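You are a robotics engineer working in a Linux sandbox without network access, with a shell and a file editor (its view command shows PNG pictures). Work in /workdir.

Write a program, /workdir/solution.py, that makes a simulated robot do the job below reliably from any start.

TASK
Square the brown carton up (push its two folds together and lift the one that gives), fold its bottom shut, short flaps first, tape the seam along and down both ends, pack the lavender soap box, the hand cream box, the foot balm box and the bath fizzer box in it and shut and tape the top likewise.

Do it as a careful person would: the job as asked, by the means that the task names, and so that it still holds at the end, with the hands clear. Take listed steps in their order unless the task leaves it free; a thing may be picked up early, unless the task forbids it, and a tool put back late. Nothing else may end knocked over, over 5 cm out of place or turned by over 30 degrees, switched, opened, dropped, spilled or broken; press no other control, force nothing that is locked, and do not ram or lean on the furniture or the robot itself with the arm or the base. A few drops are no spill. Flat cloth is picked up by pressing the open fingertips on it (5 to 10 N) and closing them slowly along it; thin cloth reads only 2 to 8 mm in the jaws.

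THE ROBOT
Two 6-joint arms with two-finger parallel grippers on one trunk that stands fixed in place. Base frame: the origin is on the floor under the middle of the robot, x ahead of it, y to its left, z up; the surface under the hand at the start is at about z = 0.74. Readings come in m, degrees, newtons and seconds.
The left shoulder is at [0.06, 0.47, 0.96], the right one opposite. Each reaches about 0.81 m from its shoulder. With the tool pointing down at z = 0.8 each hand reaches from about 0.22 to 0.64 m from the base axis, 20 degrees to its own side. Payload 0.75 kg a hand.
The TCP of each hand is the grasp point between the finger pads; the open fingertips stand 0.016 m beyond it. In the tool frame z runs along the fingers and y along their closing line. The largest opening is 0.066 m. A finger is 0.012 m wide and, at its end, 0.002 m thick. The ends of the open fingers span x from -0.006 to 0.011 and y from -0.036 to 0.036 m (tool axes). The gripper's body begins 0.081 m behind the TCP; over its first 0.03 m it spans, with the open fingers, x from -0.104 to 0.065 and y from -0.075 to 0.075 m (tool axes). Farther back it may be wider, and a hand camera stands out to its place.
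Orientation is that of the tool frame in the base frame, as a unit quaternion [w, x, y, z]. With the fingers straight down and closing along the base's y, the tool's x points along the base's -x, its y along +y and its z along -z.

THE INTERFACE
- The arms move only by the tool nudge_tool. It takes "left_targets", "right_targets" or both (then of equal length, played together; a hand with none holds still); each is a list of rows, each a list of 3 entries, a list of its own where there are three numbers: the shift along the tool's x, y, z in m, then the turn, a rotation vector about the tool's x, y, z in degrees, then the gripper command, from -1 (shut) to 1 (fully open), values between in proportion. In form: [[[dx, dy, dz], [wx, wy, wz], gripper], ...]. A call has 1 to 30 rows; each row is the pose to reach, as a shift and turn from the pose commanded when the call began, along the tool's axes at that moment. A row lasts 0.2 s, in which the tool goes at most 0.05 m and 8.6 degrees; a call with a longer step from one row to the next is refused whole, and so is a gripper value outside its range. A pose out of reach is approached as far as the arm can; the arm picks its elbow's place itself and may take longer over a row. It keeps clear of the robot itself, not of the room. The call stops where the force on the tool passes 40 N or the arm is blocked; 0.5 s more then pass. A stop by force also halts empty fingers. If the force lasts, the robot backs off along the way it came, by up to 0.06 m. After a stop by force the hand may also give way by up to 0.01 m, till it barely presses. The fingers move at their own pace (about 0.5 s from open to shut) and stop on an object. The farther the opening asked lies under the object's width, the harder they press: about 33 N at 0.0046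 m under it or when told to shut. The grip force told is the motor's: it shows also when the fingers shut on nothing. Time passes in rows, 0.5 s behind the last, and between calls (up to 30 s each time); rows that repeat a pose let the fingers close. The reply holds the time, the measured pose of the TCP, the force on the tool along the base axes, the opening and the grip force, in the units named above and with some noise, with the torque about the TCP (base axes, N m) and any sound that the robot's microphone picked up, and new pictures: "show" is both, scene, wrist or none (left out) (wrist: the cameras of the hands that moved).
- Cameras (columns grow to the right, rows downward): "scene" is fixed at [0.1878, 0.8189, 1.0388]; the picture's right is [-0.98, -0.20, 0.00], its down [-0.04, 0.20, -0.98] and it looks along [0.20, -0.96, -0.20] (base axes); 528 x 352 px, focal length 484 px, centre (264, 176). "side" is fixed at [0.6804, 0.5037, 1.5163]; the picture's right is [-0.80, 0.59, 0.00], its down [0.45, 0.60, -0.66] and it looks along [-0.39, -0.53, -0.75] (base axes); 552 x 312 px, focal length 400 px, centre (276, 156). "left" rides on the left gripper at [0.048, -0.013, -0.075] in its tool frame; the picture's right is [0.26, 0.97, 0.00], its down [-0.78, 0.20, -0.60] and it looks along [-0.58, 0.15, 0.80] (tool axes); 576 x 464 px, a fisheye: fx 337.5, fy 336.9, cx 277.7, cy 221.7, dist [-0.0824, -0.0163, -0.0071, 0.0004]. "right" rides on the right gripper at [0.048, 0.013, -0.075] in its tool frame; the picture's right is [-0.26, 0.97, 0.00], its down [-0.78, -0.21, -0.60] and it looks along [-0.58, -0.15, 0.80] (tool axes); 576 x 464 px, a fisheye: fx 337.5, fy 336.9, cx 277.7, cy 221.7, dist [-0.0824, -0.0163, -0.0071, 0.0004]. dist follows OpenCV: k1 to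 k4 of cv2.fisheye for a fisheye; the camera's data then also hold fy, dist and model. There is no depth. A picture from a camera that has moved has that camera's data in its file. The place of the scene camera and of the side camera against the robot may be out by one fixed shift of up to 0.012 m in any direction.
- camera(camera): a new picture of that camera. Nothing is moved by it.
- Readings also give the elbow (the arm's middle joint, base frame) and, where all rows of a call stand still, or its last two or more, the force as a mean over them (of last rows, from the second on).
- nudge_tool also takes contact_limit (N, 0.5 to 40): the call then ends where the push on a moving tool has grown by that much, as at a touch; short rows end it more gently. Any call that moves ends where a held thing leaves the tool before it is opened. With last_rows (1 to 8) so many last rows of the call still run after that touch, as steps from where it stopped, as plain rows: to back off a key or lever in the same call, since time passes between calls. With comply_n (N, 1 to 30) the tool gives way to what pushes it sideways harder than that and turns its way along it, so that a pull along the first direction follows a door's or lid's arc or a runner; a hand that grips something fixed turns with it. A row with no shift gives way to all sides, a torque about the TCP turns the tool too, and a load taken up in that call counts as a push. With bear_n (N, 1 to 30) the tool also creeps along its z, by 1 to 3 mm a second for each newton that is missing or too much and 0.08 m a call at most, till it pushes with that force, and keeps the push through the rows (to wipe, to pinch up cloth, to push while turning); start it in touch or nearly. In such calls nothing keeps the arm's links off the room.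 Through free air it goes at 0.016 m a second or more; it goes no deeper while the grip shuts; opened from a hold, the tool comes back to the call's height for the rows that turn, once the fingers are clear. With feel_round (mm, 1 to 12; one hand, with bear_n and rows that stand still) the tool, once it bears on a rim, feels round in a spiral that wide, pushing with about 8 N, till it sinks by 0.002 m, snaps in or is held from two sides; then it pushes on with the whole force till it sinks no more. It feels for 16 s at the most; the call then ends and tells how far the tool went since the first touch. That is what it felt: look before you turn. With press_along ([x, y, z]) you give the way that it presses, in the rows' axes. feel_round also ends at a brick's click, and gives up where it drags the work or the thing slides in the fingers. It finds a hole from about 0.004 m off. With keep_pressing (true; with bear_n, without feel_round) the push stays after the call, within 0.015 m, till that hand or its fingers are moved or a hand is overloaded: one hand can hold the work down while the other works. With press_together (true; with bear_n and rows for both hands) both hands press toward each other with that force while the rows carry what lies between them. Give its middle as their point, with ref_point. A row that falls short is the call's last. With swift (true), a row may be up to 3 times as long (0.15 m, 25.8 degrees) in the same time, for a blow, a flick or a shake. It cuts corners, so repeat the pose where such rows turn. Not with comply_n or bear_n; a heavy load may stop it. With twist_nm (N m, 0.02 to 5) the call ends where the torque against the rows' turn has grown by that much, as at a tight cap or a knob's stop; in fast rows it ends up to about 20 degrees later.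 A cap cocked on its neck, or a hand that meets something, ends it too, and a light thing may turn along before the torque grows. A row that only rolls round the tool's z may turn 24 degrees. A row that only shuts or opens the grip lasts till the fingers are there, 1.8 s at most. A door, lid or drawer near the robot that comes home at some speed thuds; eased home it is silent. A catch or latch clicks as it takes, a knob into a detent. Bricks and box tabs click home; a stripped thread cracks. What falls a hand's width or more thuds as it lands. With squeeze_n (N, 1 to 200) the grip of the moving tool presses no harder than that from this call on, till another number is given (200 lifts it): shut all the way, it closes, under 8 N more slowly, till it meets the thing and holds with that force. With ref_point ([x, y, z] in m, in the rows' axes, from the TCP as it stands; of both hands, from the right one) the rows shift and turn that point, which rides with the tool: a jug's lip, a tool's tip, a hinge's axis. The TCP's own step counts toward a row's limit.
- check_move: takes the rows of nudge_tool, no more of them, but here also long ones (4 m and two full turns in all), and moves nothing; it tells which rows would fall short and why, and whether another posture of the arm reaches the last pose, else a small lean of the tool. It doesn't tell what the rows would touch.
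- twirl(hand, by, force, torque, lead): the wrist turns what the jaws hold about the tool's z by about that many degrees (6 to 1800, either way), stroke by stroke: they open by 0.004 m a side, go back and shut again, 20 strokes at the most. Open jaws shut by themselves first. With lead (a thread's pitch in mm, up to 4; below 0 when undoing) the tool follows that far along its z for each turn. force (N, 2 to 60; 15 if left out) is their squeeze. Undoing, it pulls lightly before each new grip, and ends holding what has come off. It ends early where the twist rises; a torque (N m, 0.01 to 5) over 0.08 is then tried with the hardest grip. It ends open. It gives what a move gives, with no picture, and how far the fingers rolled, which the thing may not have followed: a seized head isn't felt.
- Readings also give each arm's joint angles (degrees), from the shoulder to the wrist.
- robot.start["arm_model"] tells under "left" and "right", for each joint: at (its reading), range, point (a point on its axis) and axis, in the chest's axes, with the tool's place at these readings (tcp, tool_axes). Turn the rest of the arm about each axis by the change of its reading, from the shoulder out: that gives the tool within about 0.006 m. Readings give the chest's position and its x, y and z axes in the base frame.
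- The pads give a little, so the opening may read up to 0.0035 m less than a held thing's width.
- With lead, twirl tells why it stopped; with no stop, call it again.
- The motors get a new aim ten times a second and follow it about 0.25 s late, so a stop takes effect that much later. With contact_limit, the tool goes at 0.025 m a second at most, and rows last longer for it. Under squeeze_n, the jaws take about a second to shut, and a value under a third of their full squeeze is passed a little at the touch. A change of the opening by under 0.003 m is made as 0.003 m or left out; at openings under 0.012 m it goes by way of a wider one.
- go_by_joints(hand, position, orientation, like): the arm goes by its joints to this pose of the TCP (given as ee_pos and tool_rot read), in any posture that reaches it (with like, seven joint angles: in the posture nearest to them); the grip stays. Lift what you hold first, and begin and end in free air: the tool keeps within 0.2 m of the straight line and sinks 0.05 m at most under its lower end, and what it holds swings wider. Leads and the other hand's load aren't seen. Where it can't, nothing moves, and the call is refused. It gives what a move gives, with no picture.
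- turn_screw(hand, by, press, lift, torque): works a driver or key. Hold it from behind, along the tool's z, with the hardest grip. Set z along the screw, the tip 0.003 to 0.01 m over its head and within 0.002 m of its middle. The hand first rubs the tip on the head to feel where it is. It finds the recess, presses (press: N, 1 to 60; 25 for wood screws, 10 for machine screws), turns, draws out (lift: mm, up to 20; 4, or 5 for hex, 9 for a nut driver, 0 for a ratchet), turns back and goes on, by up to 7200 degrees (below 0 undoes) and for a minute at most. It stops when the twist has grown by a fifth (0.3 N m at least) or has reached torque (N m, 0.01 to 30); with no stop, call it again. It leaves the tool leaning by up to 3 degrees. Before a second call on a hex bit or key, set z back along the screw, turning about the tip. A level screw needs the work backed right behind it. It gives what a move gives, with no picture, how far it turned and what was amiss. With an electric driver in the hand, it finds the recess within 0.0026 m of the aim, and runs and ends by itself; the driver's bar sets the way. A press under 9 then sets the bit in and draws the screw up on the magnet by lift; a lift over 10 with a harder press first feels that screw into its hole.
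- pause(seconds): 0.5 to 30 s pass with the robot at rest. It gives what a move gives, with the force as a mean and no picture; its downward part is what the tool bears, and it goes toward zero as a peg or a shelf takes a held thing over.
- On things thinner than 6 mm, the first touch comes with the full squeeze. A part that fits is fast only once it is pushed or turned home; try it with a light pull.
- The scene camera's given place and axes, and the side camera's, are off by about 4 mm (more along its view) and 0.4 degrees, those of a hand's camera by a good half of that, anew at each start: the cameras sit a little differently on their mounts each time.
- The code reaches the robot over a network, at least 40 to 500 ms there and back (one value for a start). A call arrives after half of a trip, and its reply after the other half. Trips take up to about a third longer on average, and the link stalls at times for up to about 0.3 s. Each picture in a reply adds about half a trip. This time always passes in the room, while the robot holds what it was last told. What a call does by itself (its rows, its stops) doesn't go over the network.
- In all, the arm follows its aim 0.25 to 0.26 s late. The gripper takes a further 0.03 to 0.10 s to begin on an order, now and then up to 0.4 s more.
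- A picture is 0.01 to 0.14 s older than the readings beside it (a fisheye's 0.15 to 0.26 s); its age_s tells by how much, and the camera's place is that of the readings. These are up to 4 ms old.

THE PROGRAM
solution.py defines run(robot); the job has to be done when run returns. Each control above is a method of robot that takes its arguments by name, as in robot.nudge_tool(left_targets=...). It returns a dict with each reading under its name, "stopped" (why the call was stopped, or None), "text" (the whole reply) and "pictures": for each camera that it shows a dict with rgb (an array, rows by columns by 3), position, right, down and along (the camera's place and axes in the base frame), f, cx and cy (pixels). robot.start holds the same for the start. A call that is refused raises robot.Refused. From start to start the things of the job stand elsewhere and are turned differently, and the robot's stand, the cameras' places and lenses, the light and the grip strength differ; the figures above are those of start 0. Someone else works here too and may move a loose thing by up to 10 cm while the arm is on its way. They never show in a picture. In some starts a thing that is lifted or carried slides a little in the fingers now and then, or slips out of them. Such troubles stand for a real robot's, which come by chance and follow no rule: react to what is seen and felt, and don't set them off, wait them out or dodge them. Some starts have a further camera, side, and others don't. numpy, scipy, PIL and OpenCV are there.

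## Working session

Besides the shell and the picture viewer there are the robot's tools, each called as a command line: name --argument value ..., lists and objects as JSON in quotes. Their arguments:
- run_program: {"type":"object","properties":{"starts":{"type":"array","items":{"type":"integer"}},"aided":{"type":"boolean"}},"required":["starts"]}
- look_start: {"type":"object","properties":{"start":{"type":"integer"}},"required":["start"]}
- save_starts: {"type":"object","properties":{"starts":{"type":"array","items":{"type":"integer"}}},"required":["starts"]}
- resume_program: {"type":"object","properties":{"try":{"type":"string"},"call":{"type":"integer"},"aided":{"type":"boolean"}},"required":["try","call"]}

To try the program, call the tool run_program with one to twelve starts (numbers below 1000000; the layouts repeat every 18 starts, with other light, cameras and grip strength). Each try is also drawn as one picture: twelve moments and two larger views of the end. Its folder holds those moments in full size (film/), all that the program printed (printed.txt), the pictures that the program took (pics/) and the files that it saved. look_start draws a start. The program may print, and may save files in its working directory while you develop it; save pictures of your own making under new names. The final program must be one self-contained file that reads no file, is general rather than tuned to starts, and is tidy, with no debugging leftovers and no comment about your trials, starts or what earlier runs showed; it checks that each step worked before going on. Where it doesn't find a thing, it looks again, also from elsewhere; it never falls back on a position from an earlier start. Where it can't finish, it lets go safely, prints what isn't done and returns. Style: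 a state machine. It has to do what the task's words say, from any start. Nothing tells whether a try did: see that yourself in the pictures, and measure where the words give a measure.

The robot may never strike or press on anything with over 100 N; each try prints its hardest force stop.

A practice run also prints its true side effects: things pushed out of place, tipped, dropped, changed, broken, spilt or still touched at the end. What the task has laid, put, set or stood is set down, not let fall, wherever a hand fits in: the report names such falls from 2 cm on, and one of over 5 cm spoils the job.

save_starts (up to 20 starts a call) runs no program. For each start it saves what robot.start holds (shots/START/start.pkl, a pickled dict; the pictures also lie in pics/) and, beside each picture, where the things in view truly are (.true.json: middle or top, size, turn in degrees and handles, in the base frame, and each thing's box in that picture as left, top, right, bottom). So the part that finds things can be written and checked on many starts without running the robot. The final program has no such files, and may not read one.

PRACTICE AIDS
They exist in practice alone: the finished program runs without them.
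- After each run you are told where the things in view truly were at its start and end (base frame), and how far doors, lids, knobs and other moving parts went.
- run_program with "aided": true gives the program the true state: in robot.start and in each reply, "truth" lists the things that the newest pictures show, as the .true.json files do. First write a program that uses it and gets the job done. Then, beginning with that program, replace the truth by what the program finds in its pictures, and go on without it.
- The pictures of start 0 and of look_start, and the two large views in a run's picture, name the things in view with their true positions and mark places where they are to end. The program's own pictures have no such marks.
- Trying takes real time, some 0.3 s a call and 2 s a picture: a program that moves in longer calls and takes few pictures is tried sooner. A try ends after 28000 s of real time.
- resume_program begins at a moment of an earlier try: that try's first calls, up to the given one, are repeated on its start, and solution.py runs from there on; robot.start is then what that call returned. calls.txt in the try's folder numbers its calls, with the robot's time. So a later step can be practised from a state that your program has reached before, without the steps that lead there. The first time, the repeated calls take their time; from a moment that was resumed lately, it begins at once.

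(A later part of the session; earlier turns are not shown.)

```bash
cd /workdir && cat src/80_job.py
```

```text
# ----------------------------------------------------------------- the job

SQUARING_PLACE, CREASING_PLACE = on_table(0.39, -0.05, -90), on_table(0.38, -0.1, 110)
BOTTOM_PLACE, TOP_PLACE = on_table(0.395, -0.08, 167), on_table(0.385, -0.11, 158)
SQUARING, BOTTOM, TOP = "squaring the carton", "shutting and taping the bottom", "shutting and taping the top"
GUN_BACK, TRAY_BACK = "putting the tape gun back", "putting the tray back"
MOST_FAILURES, MOST_VISITS = 3, 12


class Job(Workbench):
    """The state machine. Each state is a method that returns the name of the next one, or raises Trouble."""

    def __init__(self, robot):
        super().__init__(robot)
        self.stroke = self.creased = None
        self.to_do = [SQUARING, BOTTOM, *BOXES, TOP, GUN_BACK, TRAY_BACK]
        self.visits, self.failures = Counter(), Counter()

    def step(self, state):
        print(state.replace("_", " "))
        self.visits[state] += 1
        try:
            following = getattr(self, state)()
        except Exception as trouble:
            print("  failed:", trouble)
            self.failures[state] += 1
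            following = "draw_back"
        return "give_up" if self.failures[state] > MOST_FAILURES or self.visits[following] > MOST_VISITS else following

    def done(self, part):
        self.to_do = [other for other in self.to_do if other != part]

    def survey(self):
        """Look over the table from high up and find the flat carton and the tray roughly."""
        self.views, self.sightings = [], []
        self.left.gains = self.right.gains = None
        aside = (0, 0.05, -0.025)[(self.visits["survey"] - 1) % 3]
        for x, *ys, tilt in ((0.28, 0.16, -0.2, -20), (0.255, 0.11, -0.2, -38), (0.28, 0.44, -0.48, -20)):
            self.move(*[Pose((x, y + aside, 1.08), aim(0, tilt)) for y in ys], speed=0.2)
            self.views += [self.look(hand) for hand in HANDS]
        (self.flat, flat_score), (self.tray, tray_score) = (max(map(spot, self.views), key=lambda found: found[1])
                                                            for spot in (spot_flat, spot_tray))
        expect(min(flat_score, tray_score) > 0.25, "the flat carton or the tray does not show")
        self.table = Table(self.views, [self.flat @ corners_of(*FLAT_BLOCK), self.tray @ TRAY_SHAPE])
        return "calibrate"

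    def calibrate(self):
        """Learn how far the motors' readings are out: the right arm's from the flat carton, the left's
        from the tray."""
        expect(self.sight("right", "flat", 9) > 4, "the right camera cannot make out the flat carton")
        expect(self.sight("left", "tray", 9) > 4, "the left camera cannot make out the tray")
        self.learn()
        return "take_stock"

    def take_stock(self):
        """Find the tape gun and the boxes, and map the free part of the table."""
        self.find_gun([view for view in self.views if view.hand == "right"])
        self.table = Table(self.views, [self.flat @ corners_of(*FLAT_BLOCK), self.tray @ TRAY_SHAPE]
                           + [self.gun @ corners_of(*part) for part in GUN_PARTS])
        self.find_boxes([view for view in self.views if view.hand == "left"][-5:], list(BOXES))
        self.tray_home = self.tray_home or self.tray
        return "clear_tray"

    def packing_place(self):
        """The best place to pack in: well on the table, and as far from the left shoulder as that hand reaches
        down into it."""
        x = max(0.32, self.table.outline[:, 0, 0].min() + 0.055)
        return on_table(x, SHOULDER["left"][1] - np.sqrt(0.54 ** 2 - (x - SHOULDER["left"][0]) ** 2), 188)

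    def picking_ease(self, boxes, rim):
        """How well boxes at these places can be picked up beside the carton with its long flaps spread."""
        blocks, ease = Carton(rim, ON_BOTTOM, (-75, 0, -75, 0)).blocks(), 1
        for name, place in boxes.items():
            ease = ease and min(ease, max(self.ease(plan, "carton", "tray", *BOXES, besides=blocks)
                                          for plan in picking_plans(place, BOXES[name])))
        return ease

    def clear_tray(self):
        """Slide the tray to the left, out of the carton's way."""
        def room(tray):
            boxes = {name: tray @ self.tray.inv() @ place for name, place in self.boxes.items()}
            value = min(self.clearance(tray @ block_points(*TRAY_BLOCK), "tray", *BOXES) / 0.02,
                        (self.table.depth([tray.p]) - 0.055) / 0.03,
                        (self.table.depth([place.p for place in boxes.values()]) + 0.015) / 0.02)
            return value > 0 and min(value, self.picking_ease(boxes, standing(self.packing_place(), ON_BOTTOM)))

        x, y = self.tray.p[:2]
        goals = [on_table(a, b, self.tray.yaw) for b in np.arange(0.34, y + 0.04, -0.015)
                 for a in sorted(np.arange(0.34, 0.52, 0.02), key=lambda a: abs(a - np.clip(x, 0.38, 0.44)))]
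        goal = easiest(goals, room)
        if goal:
            self.forget("tray")
            self.slide_tray(goal)
            self.find_tray_and_boxes()
        return "align_flat"

    def squaring_ease(self, flat):
        opened = Carton(flat @ lying(0), ON_FLAPS)
        room = min(self.clearance(flat @ block_points(*FLAT_BLOCK), "carton") / 0.015,
                   self.table.depth(flat @ [(NEAR_FOLD, 0, 0), (FAR_FOLD, 0, 0)]) / 0.01 - 7)
        ease = room > 0 and min(room, self.ease(squaring_plan(flat) + straightening_plan(flat, 40), "carton"))
        plans = pinching_plans(opened, ["right"], [0],
                               swinging_up(opened, CREASING_PLACE @ Pose(R=rot_z(180))), SWING_BEND)
        return ease and min(ease, max((self.ease(plan, "carton") for plan in plans), default=0))

    def align_flat(self):
        """Drag the flat carton to where both hands can work on its folds."""
        places = [moved(SQUARING_PLACE, x, y, yaw) for x in np.arange(-0.09, 0.12, 0.015)
                  for y in np.arange(-0.135, 0.1, 0.015)
                  for yaw in (0, -10, 10, -20, 20)]
        goal = easiest(by_distance(places, SQUARING_PLACE), self.squaring_ease)
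        expect(goal, "there is no room to square the carton")
        if self.squaring_ease(self.flat) < 0.5 * self.squaring_ease(goal):
            way = slide_way(self.flat, goal, lambda place: self.clearance(place @ block_points(*FLAT_BLOCK), "carton"))
            expect(way, "there is no way to drag the flat carton")
            spots = {"left": [(-0.03, 0, FLAT_TOP), (-0.07, -0.04, FLAT_TOP - 0.003)], "right": [(0.17, 0, FLAT_TOP)]}
            axes = {hand: [aim(SIDE[hand] * heading, tilt, roll)
                           for tilt, heading, roll in product((25, 12, 35), (70, 40, 90), (180, 90, -90))]
                    for hand in HANDS}
            self.forget("flat")
            if self.slide([self.flat] + way, {hand: product(spots[hand], axes[hand]) for hand in HANDS}, 9, "carton"):
                self.flat = goal
            else:
                way = [Pose(place.p + (place.R - self.flat.R) @ FLAT_MIDDLE, self.flat.R)
                       for place in [self.flat] + way[:9]]
                expect(self.slide(way, {"right": product([FLAT_MIDDLE], axes["right"])}, 11, "carton"),
                       "the flat carton is out of reach")
                self.flat = way[-1]
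        return "sight_flat"

    def sight_flat(self):
        """Let both cameras see the flat carton, which also ties the two arms' errors together."""
        self.park("left")
        found = [self.sight(hand, "flat", 3) for hand in HANDS[::-1]]
        expect(found[0], "the flat carton does not show")
        self.learn()
        return "open_flat" if found[1] and self.squaring_ease(self.flat) > 0 else "align_flat"

    def open_flat(self):
        """Push the two folds together and lift the far one, which gives."""
        flat, force = self.flat, 6 + 4 * self.visits["open_flat"]
        self.take_up(squaring_plan(flat), (SHUT, OPEN))
        self.move(backstop(flat, -0.109, 0.02), poke(flat, 0.248, 0.02), speed=0.06)
        self.settle(*HANDS)
        self.move(backstop(flat, -0.109, 0.0025, 0, 4), poke(flat, 0.248, 0.007, 0, 7), speed=0.025)
        beside = self.eased("left", flat, 10)
        touches = backstop(beside, -0.09, 0.0025, 10, 4), poke(flat, 0.248, 0.007, 3, 7)
        self.move(*touches, speed=0.02)
        near, far = ((flat.inv() @ (self.arms[hand].pose @ touch.point))[0] for hand, touch in zip(HANDS, touches))
        expect(abs(far - near - 0.337) < 0.012, "the fingers are not on both folds")
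        self.move(backstop(beside, near, 0.0025, max(0.7 * force, 10), 5), poke(flat, far - 0.001, 0.025, force, 1),
                  speed=0.03, hold=1)
        self.move(backstop(beside, near, 0.0025, force / 2, 4),
                  [lift_fold(flat, near, a, force) for a in (25, 45, 65, 90)], speed=0.04)
        self.move(backstop(beside, near, 0.0025, 0, 3),
                  [lift_fold(flat, near, a, 2) for a in (75, 60, 45, 33)], speed=0.06)
        self.move(backstop(flat, near - 0.04, 0.05),
                  lift_fold(flat, near, 33, 0).shifted(flat.R @ (0.03, 0, 0.05)), speed=0.08)
        self.carton = half_open(flat @ Pose((near - NEAR_FOLD, 0, 0)))
        self.find_carton(skew=12)
        return "straighten"

    def straighten(self):
        """Bend the walls well past square, so that they spring back to it."""
        flat, first = self.carton.rim @ lying(self.carton.skew).inv(), min(88 - self.carton.skew, 80)
        self.take_up(straightening_plan(flat, first), (SHUT, OPEN))
        self.move(backstop(flat, -0.112, 0.004), straddle(flat, NEAR_FOLD, first, back=0.024), speed=0.05)
        beside = self.eased("left", flat, 3)
        self.move(backstop(beside, NEAR_FOLD, 0.0025, 2, 4), speed=0.025)
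        stages = [(angle, 7, 3) for angle in np.linspace(first + 6, 85, 4)] + [(94, 8, 5)]
        self.move(backstop(beside, NEAR_FOLD, 0.0025, 5, 4),
                  [straddle(flat, NEAR_FOLD, *stage) for stage in stages], speed=0.06)
        flat = flat.shifted(0, 0, self.right.miss(straddle(flat, NEAR_FOLD, 94))[2])
        self.move(right=straddle(flat, NEAR_FOLD, 94, 7, 18), speed=0.03)
        self.move([backstop(flat, x, z) for x, z in ((-0.12, 0.02), (-0.16, 0.09), (-0.2, 0.16))], speed=0.12)
        angle = 94
        for stages in (((100, 5, 18), (112, 3, 16)),) + (((124, 1, 12), (136, 1, 12)),) * 3:
            flat = flat.shifted(self.right.miss(straddle(flat, NEAR_FOLD, angle)) * (1, 1, 0))
            self.move(right=[straddle(flat, NEAR_FOLD, max(a, angle), *forces) for a, *forces in stages], speed=0.05)
            height = (flat.inv() @ (self.right.pose @ UPPER_FINGER))[2] - 2 * BOARD
            angle = max(180 - np.degrees(np.arcsin(min(1, height / WIDTH))), 104)
            if angle > 132:
                break
        self.wait(4)
        flat = flat.shifted(self.right.miss(straddle(flat, NEAR_FOLD, angle)) * (1, 1, 0))
        self.move(right=[straddle(flat, NEAR_FOLD, a, 0, 2) for a in (125, 112, 100, 88)]
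                  + [straddle(flat, NEAR_FOLD, 86, up=0.06)], speed=0.05)
        self.carton = Carton(on_table(*flat.p[:2], flat.yaw) @ lying(0), ON_FLAPS)
        self.find_carton(10, [self.carton.skewed(skew) for skew in (25, 50)])
        expect(abs(self.carton.skew) < 9, "the carton is not square yet")
        return "stand_up"

    def stand_up(self):
        """Swing the lying carton up by a flap, bottom upward."""
        carton = self.carton
        self.done(SQUARING)
        for yaw, y, x in product((-70, -90), (-0.1, -0.14, -0.06, -0.19), (0.38, 0.35, 0.42)):
            rims = swinging_up(carton, on_table(x, y, yaw))
            if (self.carton_room(rims[-1]) > 0.5
                and all(self.clearance(carton.at(rim).points(), "carton") > 0.01 for rim in rims[2:])
                    and self.pinch(["right"], [0], rims, SWING_BEND)):
                self.find_carton()
                return "fold_short_flaps"
        raise Trouble("the lying carton is out of reach")

    def turning_ease(self, carton):
        shut = Carton(carton.rim, carton.depth, [90] * 4)
        swept = np.vstack([shut.at(flipped(shut, angle, 0.02)).points() for angle in (45, 90, 135)])
        room = self.clearance(swept, "carton") / 0.015
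        return room > 0 and min(room, self.ease(flipping_plan(shut), "carton"))

    def closing_ease(self, carton):
        """For the bottom: long flaps, tape and turning over.

        For the top, where it cannot be moved in between: all flaps and tape."""
        plan = folding_plan(carton.rim, carton.outermost()) + taping_plan(carton.rim)
        if carton.depth == ON_BOTTOM:
            return self.ease(creasing_plan(carton) + plan, "carton")
        ease = self.ease(plan, "carton")
        return ease and min(ease, self.turning_ease(carton))

    def fold_short_flaps(self):
        """Fold both short flaps in and crease them, so that they stay down."""
        if self.carton.depth == ON_FLAPS:
            self.place_carton(lambda carton: self.ease(creasing_plan(carton), "carton"), CREASING_PLACE)
        else:
            self.place_carton(self.closing_ease, TOP_PLACE)
        carton = self.carton
        self.take_up(creasing_plan(carton), (0.054, 0.054))
        self.work(crease, carton, (0, 0.055, 0.054, 0.015), speed=0.06)
        self.settle(*HANDS, within=0.003)
        self.work(crease, carton, *[(angle, radius, 0.054, 0, force) for angle, radius, force in (
            (0, 0.055, 0), (20, 0.052, 2), (45, 0.048, 3), (70, 0.044, 5), (90, 0.04, 6), (110, 0.038, 6))], speed=0.05)
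        for angle, opening in ((130, 0.036), (145, 0.028), (155, 0.022)):
            self.work(crease, carton, (angle, 0.036, opening, 0, 7), opening=opening, speed=0.02, hold=2, squeeze_n=15)
        self.wait(5)
        self.work(crease, carton, (130, 0.036, 0.054), (90, 0.04, 0.054), (50, 0.05, 0.054, 0.02), opening=0.054,
                  speed=0.06, squeeze_n=200)
        self.rise(*HANDS, height=0.045)
        self.carton.angles[1::2] = 90
        self.find_carton()
        expect(self.carton.rim.gap(carton.rim)[0] < 0.035, "the carton has slid away from under the fingers")
        self.creased = carton.depth
        return "bend_long_flaps"

    def bend_long_flaps(self):
        """Break in the creases of upright long flaps one at a time; pushed against each other, only the
        weaker would give."""
        if self.carton.depth == ON_FLAPS:
            self.place_carton(self.closing_ease, BOTTOM_PLACE)
        bent = False
        for k in (0, 2):
            if abs(self.carton.angles[k]) < 12 and self.lead_flap(bending_plans(self.carton, k)):
                self.carton.angles[k], bent = 25, True
        if bent:
            views = self.find_carton()
            self.carton = self.carton.sort_flaps(views)
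            expect(min(self.carton.angles[::2]) > 10, "a long flap springs back upright")
        return "fold_long_flaps"

    def fold_long_flaps(self):
< truncated lines 264-269 >
..., rim, (first, 0.055, 0.015), speed=0.06)
        self.settle(*HANDS, within=0.003)
        self.work(fold, rim,
                  *[(angle, np.interp(angle, (35, 90), (0.055, 0.043)), 0, np.interp(angle, (-60, 35, 90), (0, 4, 8)))
                               for angle in np.linspace(first + 10, 90, 8)], speed=0.05)
        expect(all(self.arms[hand].miss(fold(rim, hand, 90, 0.043))[2] < 0.012 for hand in HANDS),
               "the long flaps do not go down")
        self.move([hold_seam(rim, *stage) for stage in ((0, 7, 7), (42, 7, 7), (42, 0, 15))], turn=20, hold=1)
        self.left.holds, self.left.source = "flaps", hold_seam(rim, 42, 0, 15)
        expect(self.left.miss(self.left.source)[2] > -0.016, "the left hand is not on the flaps")
        self.carton.angles[::2] = 90
        self.move(right=[fold(rim, "right", 90, 0.04, 0.01),
                         fold(rim, "right", 90, 0.04, 0.06).shifted(rim.R @ (0, 0.04, 0))], speed=0.06)
        return "fetch_gun"

    def fetch_gun(self):
        """Measure the carton under the left hand and take the tape gun."""
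        self.find_carton()
        rim = self.carton.rim
        expect(np.abs(rim.inv() @ self.left.source.at - hold_seam(Pose(), 42, 0, 0).at).max() < 0.025,
               "the carton has shifted")
        expect(best_track(self.left, [hold_down(rim, 0.06), hold_down(rim, 0)], -0.9),
               "the carton stands too far from the left hand")
        self.take_gun()
        return "tape" if self.right.has_grip() and measure_hold(self.look("right"), self.right.pose) else "retake_gun"

    def retake_gun(self):
        """The gun has slipped in the fingers or out of them: take it afresh."""
        self.empty_hand("right")
        self.restore_gun()
        return "fetch_gun"

    def tape(self):
        """Lead the gun up the far wall and along the seam."""
        rim = self.carton.rim
        self.move(self.left.source, speed=0.05)
        self.go("right", taping_plan(rim)[0][2])
        hold = measure_hold(self.look("right"), self.right.pose)
        if not hold:
            return "retake_gun"
        stroke = self.stroke = Stroke(self, rim, hold, (-0.15, 0, -0.02, 9, 0, 0))
        stroke.climb(0.003)
        stroke.run((-0.094, -0.004, 0.032, TOP_LEAN, 0, 0))
        stroke.correct(0.003)
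        x = -0.087 + stroke.trail()
        stroke.run((x - 0.006, -0.004, 0.032, TOP_LEAN, 0, 0), (x, -0.004, SEAM, TOP_LEAN, 2, -6))
        stroke.roll(-0.005, x + 0.024, -0.036, -0.01)
        self.rise("left", height=0.075)
        self.move([hold_down(rim, 0.06), hold_down(rim, 0, 3), hold_down(rim, 0, 16)], speed=0.06, hold=1)
        stroke.roll(-0.008, 0.026, 0.06)
        stroke.expect_whole("the seam")
        return "tape_end"

    def tape_end(self):
        """Lead the gun over the near edge, down that wall, and tip it back, which cuts the tape."""
        stroke = self.stroke
        height = stroke.station[2]
        stroke.run((0.09, -0.008, height, TOP_LEAN, 1, -7), (0.094, -0.008, height + 0.018, 8, 0, 0))
        stroke.lean_over((0.094, -0.01, height + 0.022, EDGE_LEAN, 0, 0))
        stroke.correct()
        stroke.feel_top()
        if stroke.hears("snap"):
            stroke.lay("the near edge", (0.07, -0.01, SEAM, EDGE_LEAN, 0, -5))
        stroke.feel_edge(-0.01, self.carton.skew)
        stroke.descend(-0.008)
        stroke.cut()
        self.done(BOTTOM if self.carton.depth == ON_FLAPS else TOP)
        return "return_gun"

    def return_gun(self):
        """Put the tape gun away and let go of the carton."""
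        self.end_stroke()
        self.empty_hand("right")
        self.rise("left")
        self.left.holds = None
        return "check_tape"

    def check_tape(self):
        """See that the tape holds the flaps down by itself, lies on the seam and runs down both ends."""
        part = BOTTOM if self.carton.depth == ON_FLAPS else TOP
        for _ in range(2):
            views = self.find_carton(guesses=[Carton(self.carton.rim, self.carton.depth, (45, 90) * 2)])
            rim = self.carton.rim
            self.park("left")
            if shows_tape(views, rim) and all(self.end_is_taped(moved(rim, 0, 0, turn)) for turn in (180, 0)):
                return "turn_over" if part == BOTTOM else "clear_carton"
        self.to_do.append(part)
        raise Trouble("the tape does not run along the seam and down both ends")

    def end_stroke(self):
        stroke, self.stroke = self.stroke, None
        if stroke:
            stroke.leave()

    def turn_over(self):
        """Squeeze the carton between the hands and turn it onto its taped bottom, also from where it
        stands on its end."""
        if self.carton.stands() and not self.turning_ease(self.carton):
            self.place_carton(self.turning_ease, BOTTOM_PLACE)
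        first = 0 if self.carton.stands() else 90
        carton = Carton(flipped(self.carton, -first, 0), ON_FLAPS, [90] * 4)
        self.take_up(flipping_plan(carton, first), (SHUT, OPEN))
        self.settle(*HANDS)
        self.work(flip, carton, (first, 0), (first, 0, 0, 8), speed=0.03, hold=1)
        self.heard = ""
        for last in range(first + 45, 181, 45):
            self.work(flip, carton, *[(angle, 0.02, 0, 8) for angle in np.linspace(last - 45, last, 5)],
                      speed=0.08, turn=25)
            if "thud" in self.heard:
                self.work(flip, carton, (last, 0.02, 0.04), speed=0.05)
                break
        else:
            self.work(flip, carton, (180, -0.002, 0, 8), speed=0.04, hold=1)
            self.work(flip, carton, (180, 0, 0.04), speed=0.05)
        self.carton, *others = carton.turnings()
        self.find_carton(guesses=others)
        return "spread_flaps" if self.carton.depth == ON_BOTTOM else "turn_over"

    def packing_ease(self, carton):
        rim = carton.rim
        swept = np.vstack([Carton(rim, ON_BOTTOM, (angle, 0) * 2).points() for angle in (-90, -120, -150)])
        ease = max(0, self.clearance(swept, "carton") / 0.015)
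        ease = ease and min(ease, self.ease(packing_plan(rim) + spreading_plan(rim), "carton"))
        return ease and min(ease, self.picking_ease(self.boxes, rim))

    def spread_flaps(self):
        """Bend the long top flaps outward, to make room for the hand."""
        self.place_carton(self.packing_ease, self.packing_place(), range(-70, 41, 10))
        rim = self.carton.rim
        self.take_up(spreading_plan(rim), (OPEN, OPEN))
        self.settle(*HANDS, within=0.003)
        self.work(spread, rim, (0, 0.05, 0.012), speed=0.04)
        self.work(spread, rim, *[(angle, 0.05, 0, min(angle / 30, 4)) for angle in range(10, 151, 20)], speed=0.05)
        self.work(spread, rim, *[(angle,) for angle in range(130, 49, -20)], speed=0.06)
        self.rise(*HANDS, height=0.08)
        self.carton.angles[::2] = -80
        self.find_carton()
        expect(max(self.carton.angles[::2]) < -60, "the long flaps stand in the way")
        return "pick_box"

    def pick_box(self):
        """Take the next box from the tray."""
        name = next(name for name in BOXES if name in self.boxes)
        box, arm, seat = BOXES[name], self.left, box_seat(self.carton.rim, BOXES[name])
        self.park("right")
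        for _ in range(3):
            plans = sorted(picking_plans(self.boxes[name], box), key=lambda plan: plan[0][2][1].gap(seat)[1])
            plan = easiest(plans, lambda plan: 3 * self.ease(plan, name, "tray"))
            if not plan:
                self.find_tray_and_boxes()
                continue
            self.go("left", plan[0][2], OPEN)
            place, score = match_top([self.look("left")], box, self.boxes[name], 0.012, range(-6, 7, 2))
            if is_sure(place, score, self.boxes[name], 0.007):
                break
            self.find_boxes([], [name])
        else:
            raise Trouble(f"the hand cannot be brought over the {name}")
        grasp = place @ self.boxes[name].inv() @ plan[0][2][1]
        self.move(grasp.shifted(0, 0, 0.03), speed=0.06, opening=box_opening(box))
        self.settle("left")
        self.move(grasp, speed=0.04)
        self.settle("left")
        self.grip("left", SHUT, 7, squeeze_n=12)
        expect(abs(arm.width - box.size[1]) < 0.006, f"the fingers are not on the {name}")
        arm.holds, arm.load, arm.source = name, box_grasp(box).inv() @ block_points(*box_block(box)), grasp
        self.boxes[name] = place
        self.move(grasp.shifted(0, 0, 0.08), speed=0.08, hold=1)
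        expect(arm.has_grip(), f"the {name} has slipped out of the fingers")
        return "set_box"

    def set_box(self):
        """Set the box in the hand down in the carton."""
        arm = self.left
        name, seat = arm.holds, box_seat(self.carton.rim, BOXES[arm.holds])
        self.go("left", [seat.shifted(0, 0, 0.12), seat])
        self.settle("left", within=0.003)
        self.move(seat.shifted(0, 0, 0.04), speed=0.06)
        self.settle("left", within=0.003)
        self.lead(seat.shifted(0, 0, -0.002), speed=0.025, hold=1, contact_limit=12)
        expect(arm.pose.p[2] < seat.p[2] + 0.018, f"the {name} does not come down to the carton's floor")
        self.grip("left", arm.width + 0.009, 3, squeeze_n=200)
        arm.holds, arm.load = None, NO_LOAD
        del self.boxes[name]
        self.done(name)
        self.rise("left", height=0.12)
        if self.boxes:
            return "pick_box"
        self.find_carton()
        return "fold_short_flaps"

    def clear_carton(self):
        """Slide the finished carton away from where the tray belongs."""
        carton, home = self.carton, Block(self.tray_home, *TRAY_BLOCK)

        def room(rim):
            return min(self.carton_room(rim), home.distance(carton.at(rim).points()) / 0.025)

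        if room(carton.rim) < 0.5:
            shifts = sorted(product(np.arange(-0.04, 0.13, 0.02), np.arange(-0.26, 0, 0.02), [0]), key=np.linalg.norm)
            goal = easiest((carton.rim.shifted(shift) for shift in shifts), room)
            expect(goal, "there is no room for the finished carton")
            grips = product([(0, 0, BOARD)],
                            [aim(heading, 20, roll) for heading in (60, 30, 90) for roll in (180, 90, -90)])
            expect(self.slide([carton.rim.toward(goal, t) for t in (0, 0.5, 1)], {"right": grips}, 11, "carton"),
                   "the carton is out of reach")
            self.carton = carton.at(goal)
            self.find_carton()
        return "check_gun"

    def check_gun(self):
        """See that the tape gun lies where it was taken from, and lay it there if not."""
        self.restore_gun()
        self.done(GUN_BACK)
        return "return_tray"

    def return_tray(self):
        """Slide the tray back to where it stood."""
        for _ in range(3):
            self.find_tray(self.inspect("left", self.tray @ TRAY_SHAPE, 2))
            if self.tray.gap(self.tray_home)[0] < 0.025:
                self.done(TRAY_BACK)
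                return "finish"
            self.slide_tray(Pose(self.tray_home.p, self.tray.R))
        raise Trouble("the tray is not back in its place")

    def finish(self):
        """Take the hands clear."""
        for hand in HANDS:
            self.park(hand)
        return None

    # When a step has gone wrong.

    def empty_hand(self, hand):
        """Put back what a hand holds; if it has lost that, look for it."""
        arm = self.arms[hand]
        name = arm.holds
        if arm.has_grip():
            self.put_back(hand)
            return
        arm.holds, arm.load, below = None, NO_LOAD, on_table(*arm.pose.p[:2], self.gun.yaw)
        self.grip(hand, OPEN, 2, squeeze_n=200)
        if name == "tape gun":
            self.gun = below
        elif np.all(np.abs(self.carton.rim.inv() @ below.p)[:2] < BODY[:2] - 0.02):
            del self.boxes[name]
            self.done(name)
        else:
            self.find_boxes(self.inspect(hand, below @ TRAY_SHAPE, 3), [name])

    def draw_back(self):
        """Let go of the carton, get the hands into free air and empty them."""
        with suppress(Trouble):
            self.end_stroke()
        for hand, arm in self.arms.items():
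            if arm.holds == "flaps":
                arm.holds = None
            if not arm.holds and arm.opening < 0.04 and arm.width > 0.001:
                self.grip(hand, 0.05, 3, squeeze_n=200)
            with suppress(Trouble):
                self.move(**{hand: [arm.pose, arm.pose @ Pose((0, 0, 0 if arm.holds else -0.02))]}, speed=0.06)
            with suppress(Trouble):
                self.rise(hand, height=np.clip(1.0 - arm.pose.p[2], 0.02, 0.1))
        for hand, arm in self.arms.items():
            if arm.holds:
                self.empty_hand(hand)
        return "look_again"

    def look_again(self):
        """See how the carton stands now and go on from there."""
        if self.tray_home is None:
            return "survey"
        if SQUARING in self.to_do:
            self.carton = self.carton or half_open(self.flat)
            self.forget("flat")
            self.park("left")
            if self.sight("right", "flat", 2):
                self.carton = None
                self.learn()
                self.find_tray_and_boxes()
                return "align_flat" if self.tray.gap(self.tray_home)[0] > 0.04 else "clear_tray"
        views = self.find_carton(12 if SQUARING in self.to_do else 3, self.carton.mishaps(BOTTOM not in self.to_do))
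        is_open = (BOTTOM if self.carton.depth == ON_FLAPS else TOP) in self.to_do
        if is_open and self.carton.stands():
            if self.creased == self.carton.depth:
                self.carton.angles[1::2] = 90
            self.carton = self.carton.sort_flaps(views)
        if not self.gun_is_home():
            self.restore_gun()
        carton, long_flaps = self.carton, self.carton.angles[::2]
        if carton.depth == ON_FLAPS and not is_open:
            return "turn_over"
        if not carton.stands():
            return "straighten" if abs(carton.skew) > 9 else "stand_up"
        if carton.depth == ON_BOTTOM and self.boxes:
            self.find_tray_and_boxes()
            return "pick_box" if max(long_flaps) < -60 else "spread_flaps"
        if is_open:
            return "bend_long_flaps" if self.creased == carton.depth else "fold_short_flaps"
        return "clear_carton"

    def give_up(self):
        """Leave things as safe and tidy as can be, and tell what is not done."""
        tidying = (self.check_gun, self.return_tray) if self.tray_home else ()
        for state in (self.draw_back, *tidying, self.finish):
            with suppress(Exception):
                state()
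        print("Not done:", "; ".join(f"packing the {part}" if part in BOXES else part for part in self.to_do)
              or "taking the hands clear")
        return None


def run(robot):
    job, state = Job(robot), "survey"
    while state:
        state = job.step(state)
```

```bash
cd /workdir && cat src/70_bench.py
```

```text
# ----------------------------------------------------------- the workbench

PARKED = {"left": Pose((0.30, 0.42, 1.06), aim(0)), "right": Pose((0.30, -0.45, 1.06), aim(0))}
LOW_THINGS = Block(Pose(), (-1, -2, 0), (2, 2, TABLE + 0.06))


class Workbench(Rig):
    """The arms with what is known of the things on the table, and the ways to find, reach and shift these."""

    def __init__(self, robot):
        super().__init__(robot)
        self.table, self.flat, self.carton, self.tray, self.gun = LOW_THINGS, None, None, None, None
        self.boxes, self.views, self.sightings = {}, [], []
        self.tray_home = self.gun_home = None

    # Keeping clear.

    def obstacles(self, *without):
        """All that is not in a hand. Until the small things have been found, one layer stands for them."""
        if self.gun is None:
            return [STAND, self.table, LOW_THINGS]
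        things = {name: [Block(place, *box_block(BOXES[name]))] for name, place in self.boxes.items()}
        things["tray"] = [Block(self.tray, *TRAY_BLOCK)]
        things["tape gun"] = [Block(self.gun, *part) for part in GUN_PARTS]
        things["carton"] = self.carton.blocks() if self.carton else [Block(self.flat, *FLAT_BLOCK)]
        without += (self.left.holds, self.right.holds)
        return [STAND, self.table] + [block for name, blocks in things.items() if name not in without
                                      for block in blocks]

    def clearance(self, points, *without):
        return min(block.distance(points) for block in self.obstacles(*without))

    def ease(self, plan, *without, besides=()):
        """How comfortably a plan can be carried out: 1 is ample, 0 is not at all."""
        tracks = []
        for hand, _, poses in plan:
            tracks.append(best_track(self.arms[hand], poses))
            if tracks[-1] is None:
                return 0.0
        blocks, least = self.obstacles(*without) + list(besides), min(1.0, *map(comfort, tracks))
        for (hand, points, _), track in zip(plan, tracks):
            for q in track:
                least = min(least, Space(self.arms[hand], blocks, points).room(q) / 0.015)
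                if least <= 0:
                    return 0.0
        return least

    def space(self, hand):
        arm = self.arms[hand]
        return Space(arm, [TABLE_TOP] + self.obstacles(), np.vstack([hand_points(arm.opening), arm.load]),
                     self.arms[OTHER[hand]])

    def travel(self, hand, goal, alone=True):
        """Bring an arm round all obstacles into a posture.

        Where it works alone, an idle other arm makes way if it has to."""
        other, stopped = self.arms[OTHER[hand]], None
        for _ in range(3):
            self.anchor(hand)
            space = self.space(hand)
            route = space.route(goal)
            idle = alone and not other.holds and other.target.gap(PARKED[other.hand])[0] > 0.02
            if idle and (stopped or not route or space.crowded(goal)):
                self.go(other.hand, [PARKED[other.hand]], alone=False)
                route = self.space(hand).route(goal)
            expect(route, f"the {hand} hand finds no way to {np.round(self.arms[hand].place(goal).p, 3)}")
            stopped = self.swing(hand, route)
            if stopped != FELL_SHORT:
                break
        expect(not stopped, f"the {hand} hand was stopped on its way: {stopped}")

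    def go(self, hand, poses, opening=None, alone=True):
        """Bring a hand to the first of these poses, in a posture that reaches the others too."""
        track = best_track(self.arms[hand], poses, -0.5)
        expect(track, f"the {hand} hand cannot reach {np.round(poses[0].p, 3)}")
        if opening is not None and opening != self.arms[hand].opening:
            self.grip(hand, opening, 2)
        self.travel(hand, track[0], alone)

    def take_up(self, plan, openings):
        """Bring the hands to where a plan begins, in the other order if the first bars the way."""
        starts = [(hand, poses, opening) for (hand, _, poses), opening in zip(plan, openings)]
        self.go(*starts[0])
        for second in starts[1:]:
            try:
                self.go(*second, alone=False)
            except Trouble:
                self.park(starts[0][0])
                self.go(*second)
                self.go(*starts[0], alone=False)

    def park(self, hand):
        self.go(hand, [PARKED[hand]])

    def rise(self, *hands, height=0.06):
        """Stop pressing and go straight up."""
        self.move(**{hand: [self.arms[hand].pose, self.arms[hand].pose.shifted(0, 0, height)] for hand in hands},
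                  speed=0.08)

    def work(self, touch, frame, *stages, **options):
        """Take both hands through some stages of a piece of work."""
        stopped = self.lead(*both(touch, frame, *stages), **options)
        if stopped and "left the tool" in stopped:
            stopped = self.lead(*both(touch, frame, stages[-1]), **options)
        expect(not stopped or "left the tool" in stopped, f"the hands were stopped: {stopped}")

    # Finding things.

    def inspect(self, hand, points, count=1):
        """Pictures of some points from different sides, taken with little travel."""
        arm, views = self.arms[hand], []
        if arm.opening != OPEN:
            self.grip(hand, OPEN, 2)
        postures = viewing_postures(self.space(hand), points, (0.26, 0.39), 30, 0.75)
        while postures and len(views) < count:
            self.travel(hand, min(postures, key=lambda q: np.abs(q - arm.q).max()))
            views.append(self.look(hand))
            postures = [q for q in postures if np.linalg.norm(arm.place(q).p - arm.target.p) > 0.1]
        return views

    def sight(self, hand, name, count):
        """Look at the flat carton or the tray from several postures. Returns how many of the looks told its place."""
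        shape, sight = {"flat": (flat_edges()[0][::6], sight_flat), "tray": (TRAY_SHAPE, sight_tray)}[name]
        place, found = getattr(self, name), 0
        self.grip(hand, OPEN, 1)
        space = self.space(hand)
        for q in telling_tour(space, viewing_postures(space, place @ shape, (0.21, 0.35), 70), count + 4):
            self.travel(hand, q)
            view = self.look(hand)
            self.views.append(view)
            camera = sight(view, place)
            if camera is not None:
                self.sightings.append(Sighting(hand, view.joints, view.mount, camera, name))
                found += 1
            if found == count:
                break
        self.park(hand)
        return found

    def forget(self, name):
        """The flat carton or the tray no longer lies where it was sighted."""
        self.sightings = [s._replace(place=f"{name} until {len(self.sightings)}") if s.place == name else s
                          for s in self.sightings]

    def learn(self):
        """Work out the arms' errors, and where the flat carton and the tray lie, from all sightings so far."""
        self.sightings, (errors, places, _) = explain(self.sightings)
        for hand, arm in self.arms.items():
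            arm.q = arm.q + errors[hand][:6] - arm.errors[:6]
            arm.errors = errors[hand]
        for view in self.views:
            view.pose = true_camera(view.hand, view.joints, view.mount, errors[view.hand])
        self.flat, self.tray = places.get("flat", self.flat), places.get("tray", self.tray)

    def find_tray(self, views):
        guess = max((spot_tray(view, self.tray.p, 0.3) for view in views), key=lambda found: found[1])[0]
        guess = moved(guess, 0, 0, 180 * (abs(wrap(guess.yaw - self.tray.yaw)) > 90))
        x, share, _ = fit_outline(views, is_not_mat, lambda x: [moved(guess, *x) @ TRAY_SHAPE],
                                  vec(0.02, 0.02, 6), crisp=False)
        expect(share > 0.4, "the tray does not show")
        self.shift_tray(moved(guess, *x))

    def shift_tray(self, place):
        self.boxes = {name: place @ self.tray.inv() @ box for name, box in self.boxes.items()}
        self.tray = place

    def find_boxes(self, views, names):
        """Find these boxes on the tray or round it, with more pictures if need be."""
        for name in reversed(names):
            expected = self.boxes.get(name)
            others = {other: place for other, place in self.boxes.items() if other != name}
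            for reach in (0.17, 0.17, 0.3, 0.4):
                views = views or self.inspect("left", self.tray @ TRAY_SHAPE, 3)
                place, score = find_box(views, BOXES[name], self.tray.p, reach, self.table, others, expected)
                if is_sure(place, score, expected, 0.015):
                    break
                expected, others, views = place, {}, []
            else:
                raise Trouble(f"the {name} does not show")
            self.boxes[name] = place

    def find_tray_and_boxes(self):
        views = self.inspect("left", self.tray @ TRAY_SHAPE, 3)
        self.find_tray(views)
        self.find_boxes(views, [name for name in BOXES if name in self.boxes])

    def find_gun(self, views):
        """Find the tape gun, however it lies, in these pictures or with more."""
        place = around = self.gun or GUN_PLACE
        marks = np.vstack([GUN_SHAPE[0], GUN_SHAPE[1][::6]])
        for shift in ((0, 0), (0.05, 0.17), (0, -0.17), (-0.12, 0), (0.05, 0.3), (0, 0)):
            if len(views) < 7:
                views = views + self.inspect("right", place @ marks, 3)
            found, share = spot_gun(views, around.p)
            if share > 0.5:
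                flat = abs(found.R[2, 2]) > 0.97 and (found @ ROLL)[2] < TABLE + 0.04
                self.gun = fit_gun(views, laid_flat(found))[0] if flat else found
                return
            views, place = views[-3:], found if share > 0.2 else moved(around, *shift, 0)
        raise Trouble("the tape gun does not show")

    def end_is_taped(self, rim):
        """Look at the end wall that faces along a rim's x, from as far out as the right hand gets."""
        arm, points = self.right, rim @ block_points((0.06, -0.04, -0.05), (BODY[0], 0.04, 0))

        def outward(q):
            return unit(rim.inv() @ (arm.place(q) @ arm.lens.mount.p) - END_LINE[0])[0]

        self.grip("right", OPEN, 1)
        for _ in range(3):
            postures = viewing_postures(self.space("right"), points, (0.16, 0.3), 150, 0.9)
            expect(postures, "there is no view of the carton's end")
            self.travel("right", max(postures, key=outward))
            if shows_tape([self.look("right")], rim, END_LINE):
                return True
        return False

    def find_carton(self, skew=3.0, guesses=()):
        """Measure the opened carton with two pictures, from the hands that are free. Returns the pictures.

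        Shut and bottom up, it has the outline that it has upright and open; then the tape tells which it is."""
        hands = [hand for hand in HANDS if not self.arms[hand].holds]
        for enough in (0.55, 0.45, 0.38):
            views = [view for hand in hands for view in self.inspect(hand, self.carton.points(), 2 // len(hands))]
            expect(views, "there is no view of the carton")
            fits = [guess.search(views, skew)[:2] for guess in (self.carton, *guesses)]
            if len({carton.depth for carton, _ in fits}) > 1:
                fits = [(carton, share) for carton, share in fits
                        if not carton.stands()
                        or (carton.depth == ON_FLAPS) == shows_tape(views, standing(carton.rim, ON_FLAPS))]
            carton, share = max(fits, key=lambda fit: fit[1], default=(None, 0))
            if share > enough:
                self.carton = carton
                return views
        raise Trouble("the carton does not stand as it should")

    # Shifting things.

    def eased(self, hand, frame, force):
        """The frame of a piece of work, raised so far that a hand pressing down in it does so with no more
        than this force."""
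        arm = self.arms[hand]
        return frame.shifted(0, 0, -min(arm.lack(force), 0) * np.linalg.inv(arm.stiffness(FINGERTIP))[2, 2])

    def gun_at_hand(self):
        """Whether the tape gun lies roll upward, with room for the hand over its handle."""
        path = [self.gun @ GUN_GRASP.shifted(0, 0, height) for height in (0.15, 0)]
        return (self.gun.R[2, 2] > 0.999 and best_track(self.right, path, -0.5)
                and self.clearance(np.vstack([pose @ hand_points(OPEN) for pose in path]), "tape gun") > 0.003)

    def gun_is_home(self):
        return np.all(np.array(self.gun.gap(self.gun_home or self.gun)) < (0.035, 20))

    def take_gun(self):
        """Take the tape gun by its handle, lightly at first, so that it swivels all the way."""
        for _ in range(3):
            expect(self.gun_at_hand(), "the tape gun cannot be taken as it lies")
            grasp = self.gun @ GUN_GRASP
            self.go("right", [grasp.shifted(0, 0, 0.09), grasp], OPEN)
            place, share = fit_gun([self.look("right")], self.gun)
            if share > 0.4 and place.gap(self.gun)[0] < 0.015:
                break
            self.find_gun([])
        else:
            raise Trouble("the tape gun does not lie where it was seen")
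        self.gun, grasp = place, place @ GUN_GRASP
        self.move(right=[grasp.shifted(0, 0, 0.05), grasp.shifted(0, 0, 0.01)], speed=0.06, opening=0.046)
        self.settle("right")
        self.move(right=grasp, speed=0.025, hold=1)
        self.settle("right", within=0.003)
        self.grip("right", SHUT, 8, squeeze_n=SWIVEL_SQUEEZE)
        expect(abs(self.right.width - HANDLE_WIDTH) < 0.005, "the fingers are not on the gun's handle")
        self.gun_home = self.gun_home or place
        self.right.holds, self.right.load, self.right.source = "tape gun", GUN_LOAD, self.gun_home @ GUN_GRASP
        self.move(right=grasp.shifted(0, 0, 0.15), speed=0.05, hold=2)
        self.grip("right", SHUT, 4, squeeze_n=200)

    def put_back(self, hand):
        """Set what a hand holds down where it belongs."""
        arm = self.arms[hand]
        self.go(hand, [arm.source.shifted(0, 0, 0.17), arm.source])
        self.move(**{hand: arm.source.shifted(0, 0, 0.05)}, speed=0.05)
        self.lead(**{hand: arm.source}, speed=0.025, hold=1, contact_limit=15)
        self.grip(hand, min(arm.width + 0.028, OPEN), 3, squeeze_n=200)
        if arm.holds == "tape gun":
            self.gun = self.gun_home
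        arm.holds, arm.load = None, NO_LOAD
        self.rise(hand, height=0.1)

    def draw_gun(self):
        """With a fingertip on its roll, draw the tape gun into the open; if it stands on its edge, tip it over to where
        there is room."""
        gun, lean = self.gun, abs(self.gun.R[2, 2])
        top = gun @ ROLL + (0, 0, np.interp(lean, (0, 0.5, 1), (0.054, 0.06, 0.028)))

        def room(shift):
            return self.clearance(gun @ GUN_POINTS + shift, "tape gun")

        if lean < 0.3:
            shift = max((side * gun.R[:, 2] * (1, 1, 0) for side in (-0.07, 0.06)),
                        key=lambda shift: min(room(shift), 0.01))
            way = [Pose(top + shift)]
        else:
            shift = (GUN_PLACE.p - top) * (1, 1, 0)
            shift *= min(0.18 / np.linalg.norm(shift), 1)
            way = slide_way(Pose(top), Pose(top + shift), lambda place: room(place.p - top))
        spots = [top] + [point + (0, 0, 0.016) for point in gun @ HANDLE_LINE[::-5] if lean > 0.9]
        grips = product(spots - top,
                        [aim(*angles) for angles in product((0, 45, -45, 90), (10, 25, 40), (180, 90, -90))])
        expect(way and self.slide([Pose(top)] + way, {"right": grips}, 11, "tape gun"), "the tape gun is out of reach")
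        self.gun = gun.shifted(shift)

    def right_gun(self):
        """Turn the tape gun over where it lies.

        Returns False if it does not lie flat on its roll, or if there is no room."""
        def ease(option):
            path, place = option
            swept = np.vstack([place @ GUN_POINTS, place @ drum(0, -0.018, 0.09, 0.04, 0.25)])
            return (self.table.depth([place.p]) > 0.05 and self.clearance(swept, "tape gun") > 0.005
                    and self.ease([("right", hand_points(0.046), path)], "tape gun"))

        options = (righting(self.gun, roll, heading, way) for heading in (0, -30, 30, -60, -90) for roll in (0, 180)
                   for way in (1, -1))
        option = self.gun.R[2, 2] < -0.999 and easiest(options, ease)
        if not option:
            return False
        path, place = option
        self.go("right", path, OPEN)
        self.move(right=path[1].shifted(0, 0, 0.04), speed=0.06)
        self.settle("right")
        self.move(right=path[1], speed=0.025, hold=1)
        self.grip("right", SHUT, 8, squeeze_n=SWIVEL_SQUEEZE)
        expect(self.right.has_grip(), "the fingers are not on the gun's handle")
        self.move(right=path[2:-1], speed=0.08, hold=1)
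        self.grip("right", OPEN, 3, squeeze_n=200)
        self.rise("right", height=0.06)
        self.gun = place
        return True

    def restore_gun(self):
        """See that the tape gun lies in its place. If it has fallen, bring it there and lay it roll upward."""
        for _ in range(9):
            self.find_gun([])
            if self.gun_is_home():
                return
            if self.gun_at_hand():
                self.take_gun()
                self.empty_hand("right")
            elif not self.right_gun():
                self.draw_gun()
        raise Trouble("the tape gun is not back in its place")

    def slide(self, way, grips, force, *without, riders=()):
        """Press on a thing, between the blocks that ride on it, and take it along a way.

        grips: for each hand, points on the thing and tool axes to choose from. Returns False if a hand cannot
        follow the way."""
        def ease(hand, path):
            room = min([STAND.distance(pose.shifted(0, 0, -0.025) @ HAND_BODY) for pose in path]
                       + [block.distance(path[2] @ hand_points(SHUT)) for block in riders])
            return room > 0 and min(room / 0.015, self.ease([(hand, hand_points(SHUT), path)], *without))

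        paths = {hand: easiest((dragging(way, point, R) for point, R in choices), lambda path: ease(hand, path))
                 for hand, choices in grips.items()}
        if not all(paths.values()):
            return False
        self.take_up([(hand, None, path) for hand, path in paths.items()], (SHUT, SHUT))
        self.settle(*paths, within=0.003)
        self.lead(**{hand: path[1] for hand, path in paths.items()}, speed=0.025, contact_limit=15)
        expect(all(self.arms[hand].miss(path[2])[2] < 0.022 for hand, path in paths.items()), "a fingertip is held up")
        self.settle(*paths)
        presses = dict.fromkeys(paths, 6.0)
        for _ in range(3):
            self.move(**{hand: path[2].amended(press=presses[hand]) for hand, path in paths.items()},
                      speed=0.025, hold=2)
            lacks = {hand: self.arms[hand].lack(force) for hand in paths}
            presses = {hand: np.clip(presses[hand] + lacks[hand], -4, 16) for hand in paths}
            if max(map(abs, lacks.values())) < 2.5:
                break
        paths = {hand: [touch.amended(press=presses[hand]) for touch in path[2:]] for hand, path in paths.items()}
        self.move(**paths, speed=0.06, turn=20, hold=1)
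        leads = {hand: np.zeros(3) for hand in paths}
        for _ in range(3):
            misses = {hand: self.arms[hand].miss(path[-1]) * (1, 1, 0) for hand, path in paths.items()}
            if max(map(np.linalg.norm, misses.values())) < 0.008:
                break
            leads = {hand: np.clip(leads[hand] - misses[hand], -0.03, 0.03) for hand in paths}
            if self.lead(**{hand: path[-1].amended(leads[hand]) for hand, path in paths.items()}, speed=0.04, hold=1):
                break
        self.rise(*paths, height=0.07)
        return True

    def slide_tray(self, goal):
        """Slide the tray, with what is on it, by a fingertip near its middle."""
        own = ("tray", *self.boxes)
        way = slide_way(self.tray, goal, lambda place: self.clearance(place @ block_points(*TRAY_BLOCK), *own))
        expect(way, "there is no way to slide the tray")
        boxes = [Block(place, *box_block(BOXES[name])) for name, place in self.boxes.items()]
        spots = sorted(product(np.arange(-0.07, 0.071, 0.005), np.arange(-0.04, 0.041, 0.005), [TRAY_FLOOR]),
                       key=np.linalg.norm)
        spots = [spot for spot in spots if self.table.depth([self.tray @ spot, goal @ spot]) > 0.025]
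        fingers = hand_points(SHUT)
        for hand, gap in product(HANDS, (0.015, 0.011, 0.008, 0.004)):
            axes = [aim(heading, 8, roll) for heading in (SIDE[hand] * 45, SIDE[hand] * 90, 0)
                    for roll in (90, -90, 180)]
            grips = ((spot, R) for spot in spots for R in axes
                     if all(box.distance(placed(FINGERTIP, R, self.tray @ spot) @ fingers) > gap for box in boxes))
            if self.slide(way, {hand: islice(grips, 60)}, 11, *own, riders=boxes):
                return self.shift_tray(goal)
        raise Trouble("neither hand can slide the tray")

    def lead_flap(self, plans):
        """Pinch a flap, follow the easiest of some plans and let go. Returns False if none will do."""
        plan = easiest(plans, lambda plan: self.ease(plan, "carton"))
        if not plan:
            return False
        hand, _, path = plan[0]
        arm = self.arms[hand]
        self.park(OTHER[hand])
        self.go(hand, path, OPEN)
        self.settle(hand, within=0.003)
        self.move(**{hand: path[1]}, speed=0.05)
        self.settle(hand, within=0.003)
        self.grip(hand, SHUT)
        expect(arm.width > 0.0005, "the fingers missed the flap")
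        self.move(**{hand: path[2:-1]}, speed=0.07, turn=22, hold=1)
        self.grip(hand, OPEN, 3)
        self.move(**{hand: path[-1]}, speed=0.06)
        return True

    def pinch(self, hands, flaps, rims, bend=0):
        """Take the carton by a flap, lead it through some rims and let go. Returns False if no hand can."""
        if not self.lead_flap(pinching_plans(self.carton, hands, flaps, rims, bend)):
            return False
        self.carton = self.carton.at(standing(rims[-1], self.carton.depth))
        return True

    def squeeze(self, rims):
        """Take the carton between the hands, lead it through some rims and let go. Returns False if they cannot."""
        plan = carrying_plan(self.carton, rims)
        if min(self.carton.angles[::2]) < -20 or not self.ease(plan, "carton"):
            return False
        self.take_up(plan, (SHUT, OPEN))
        self.settle(*HANDS)
        for part, speed in ((slice(1, 3), 0.03), (slice(3, -1), 0.06), (slice(-1, None), 0.05)):
            self.move(*[poses[part] for _, _, poses in plan], speed=speed, turn=20, hold=1)
        self.carton = self.carton.at(rims[-1])
        return True

    def carton_room(self, rim):
        """How well the carton would stand there: 1 is well on the table and clear of everything."""
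        carton = self.carton.at(rim)
        return min((self.table.depth([rim.p]) - 0.04) / 0.015, self.clearance(carton.points(), "carton") / 0.015)

    def carry_carton(self, goal):
        """Take the carton to a place, or as far toward it as one grip reaches. Returns False if it cannot be taken."""
        carton, loaded = self.carton, len(self.boxes) < len(BOXES)
        way = slide_way(carton.rim, goal, lambda rim: self.clearance(carton.at(rim).points(), "carton"))
        upright = [k for k in range(4) if abs(carton.angles[k]) < 30]
        for count in (10, 8, 6, 4, 2) if way else ():
            lifted = [rim.shifted(0, 0, 0.002 if loaded else 0.008) for rim in [carton.rim] + way[:count]]
            if self.pinch(HANDS, upright, [carton.rim] + lifted + [way[count - 1].shifted(0, 0, -0.001)]):
                return True
        return (bool(way) and max(self.carton.angles) > 45
                and any(self.squeeze([carton.rim] + way[:count]) for count in (10, 6, 3)))

    def place_carton(self, ease, best, turns=range(-20, 21, 5)):
        """Unless ease(carton) is good where it stands, bring the carton to the nearest place to the best one
        where it is."""
        def worth(rim):
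            value = ease(self.carton.at(rim))
            return value > 0 and min(value, self.carton_room(rim))

        self.carton = self.carton.facing(best.yaw)
        if worth(self.carton.rim) > 0.6:
            return
        places = [moved(best, x, y, yaw) for x in np.arange(-0.09, 0.1, 0.01) for y in np.arange(-0.1, 0.1, 0.0125)
                  for yaw in turns]
        goal = easiest((standing(place, self.carton.depth) for place in by_distance(places, best)), worth)
        expect(goal, "there is no place on the table for the next step")
        for _ in range(4):
            if worth(self.carton.rim) > 0.8 * worth(goal) or not self.carry_carton(goal):
                break
            self.find_carton()
            self.carton = self.carton.facing(best.yaw)
            if worth(self.carton.rim) > 0.3 * worth(goal):
                break
        expect(worth(self.carton.rim) > 0, "the carton could not be brought to its place")
```

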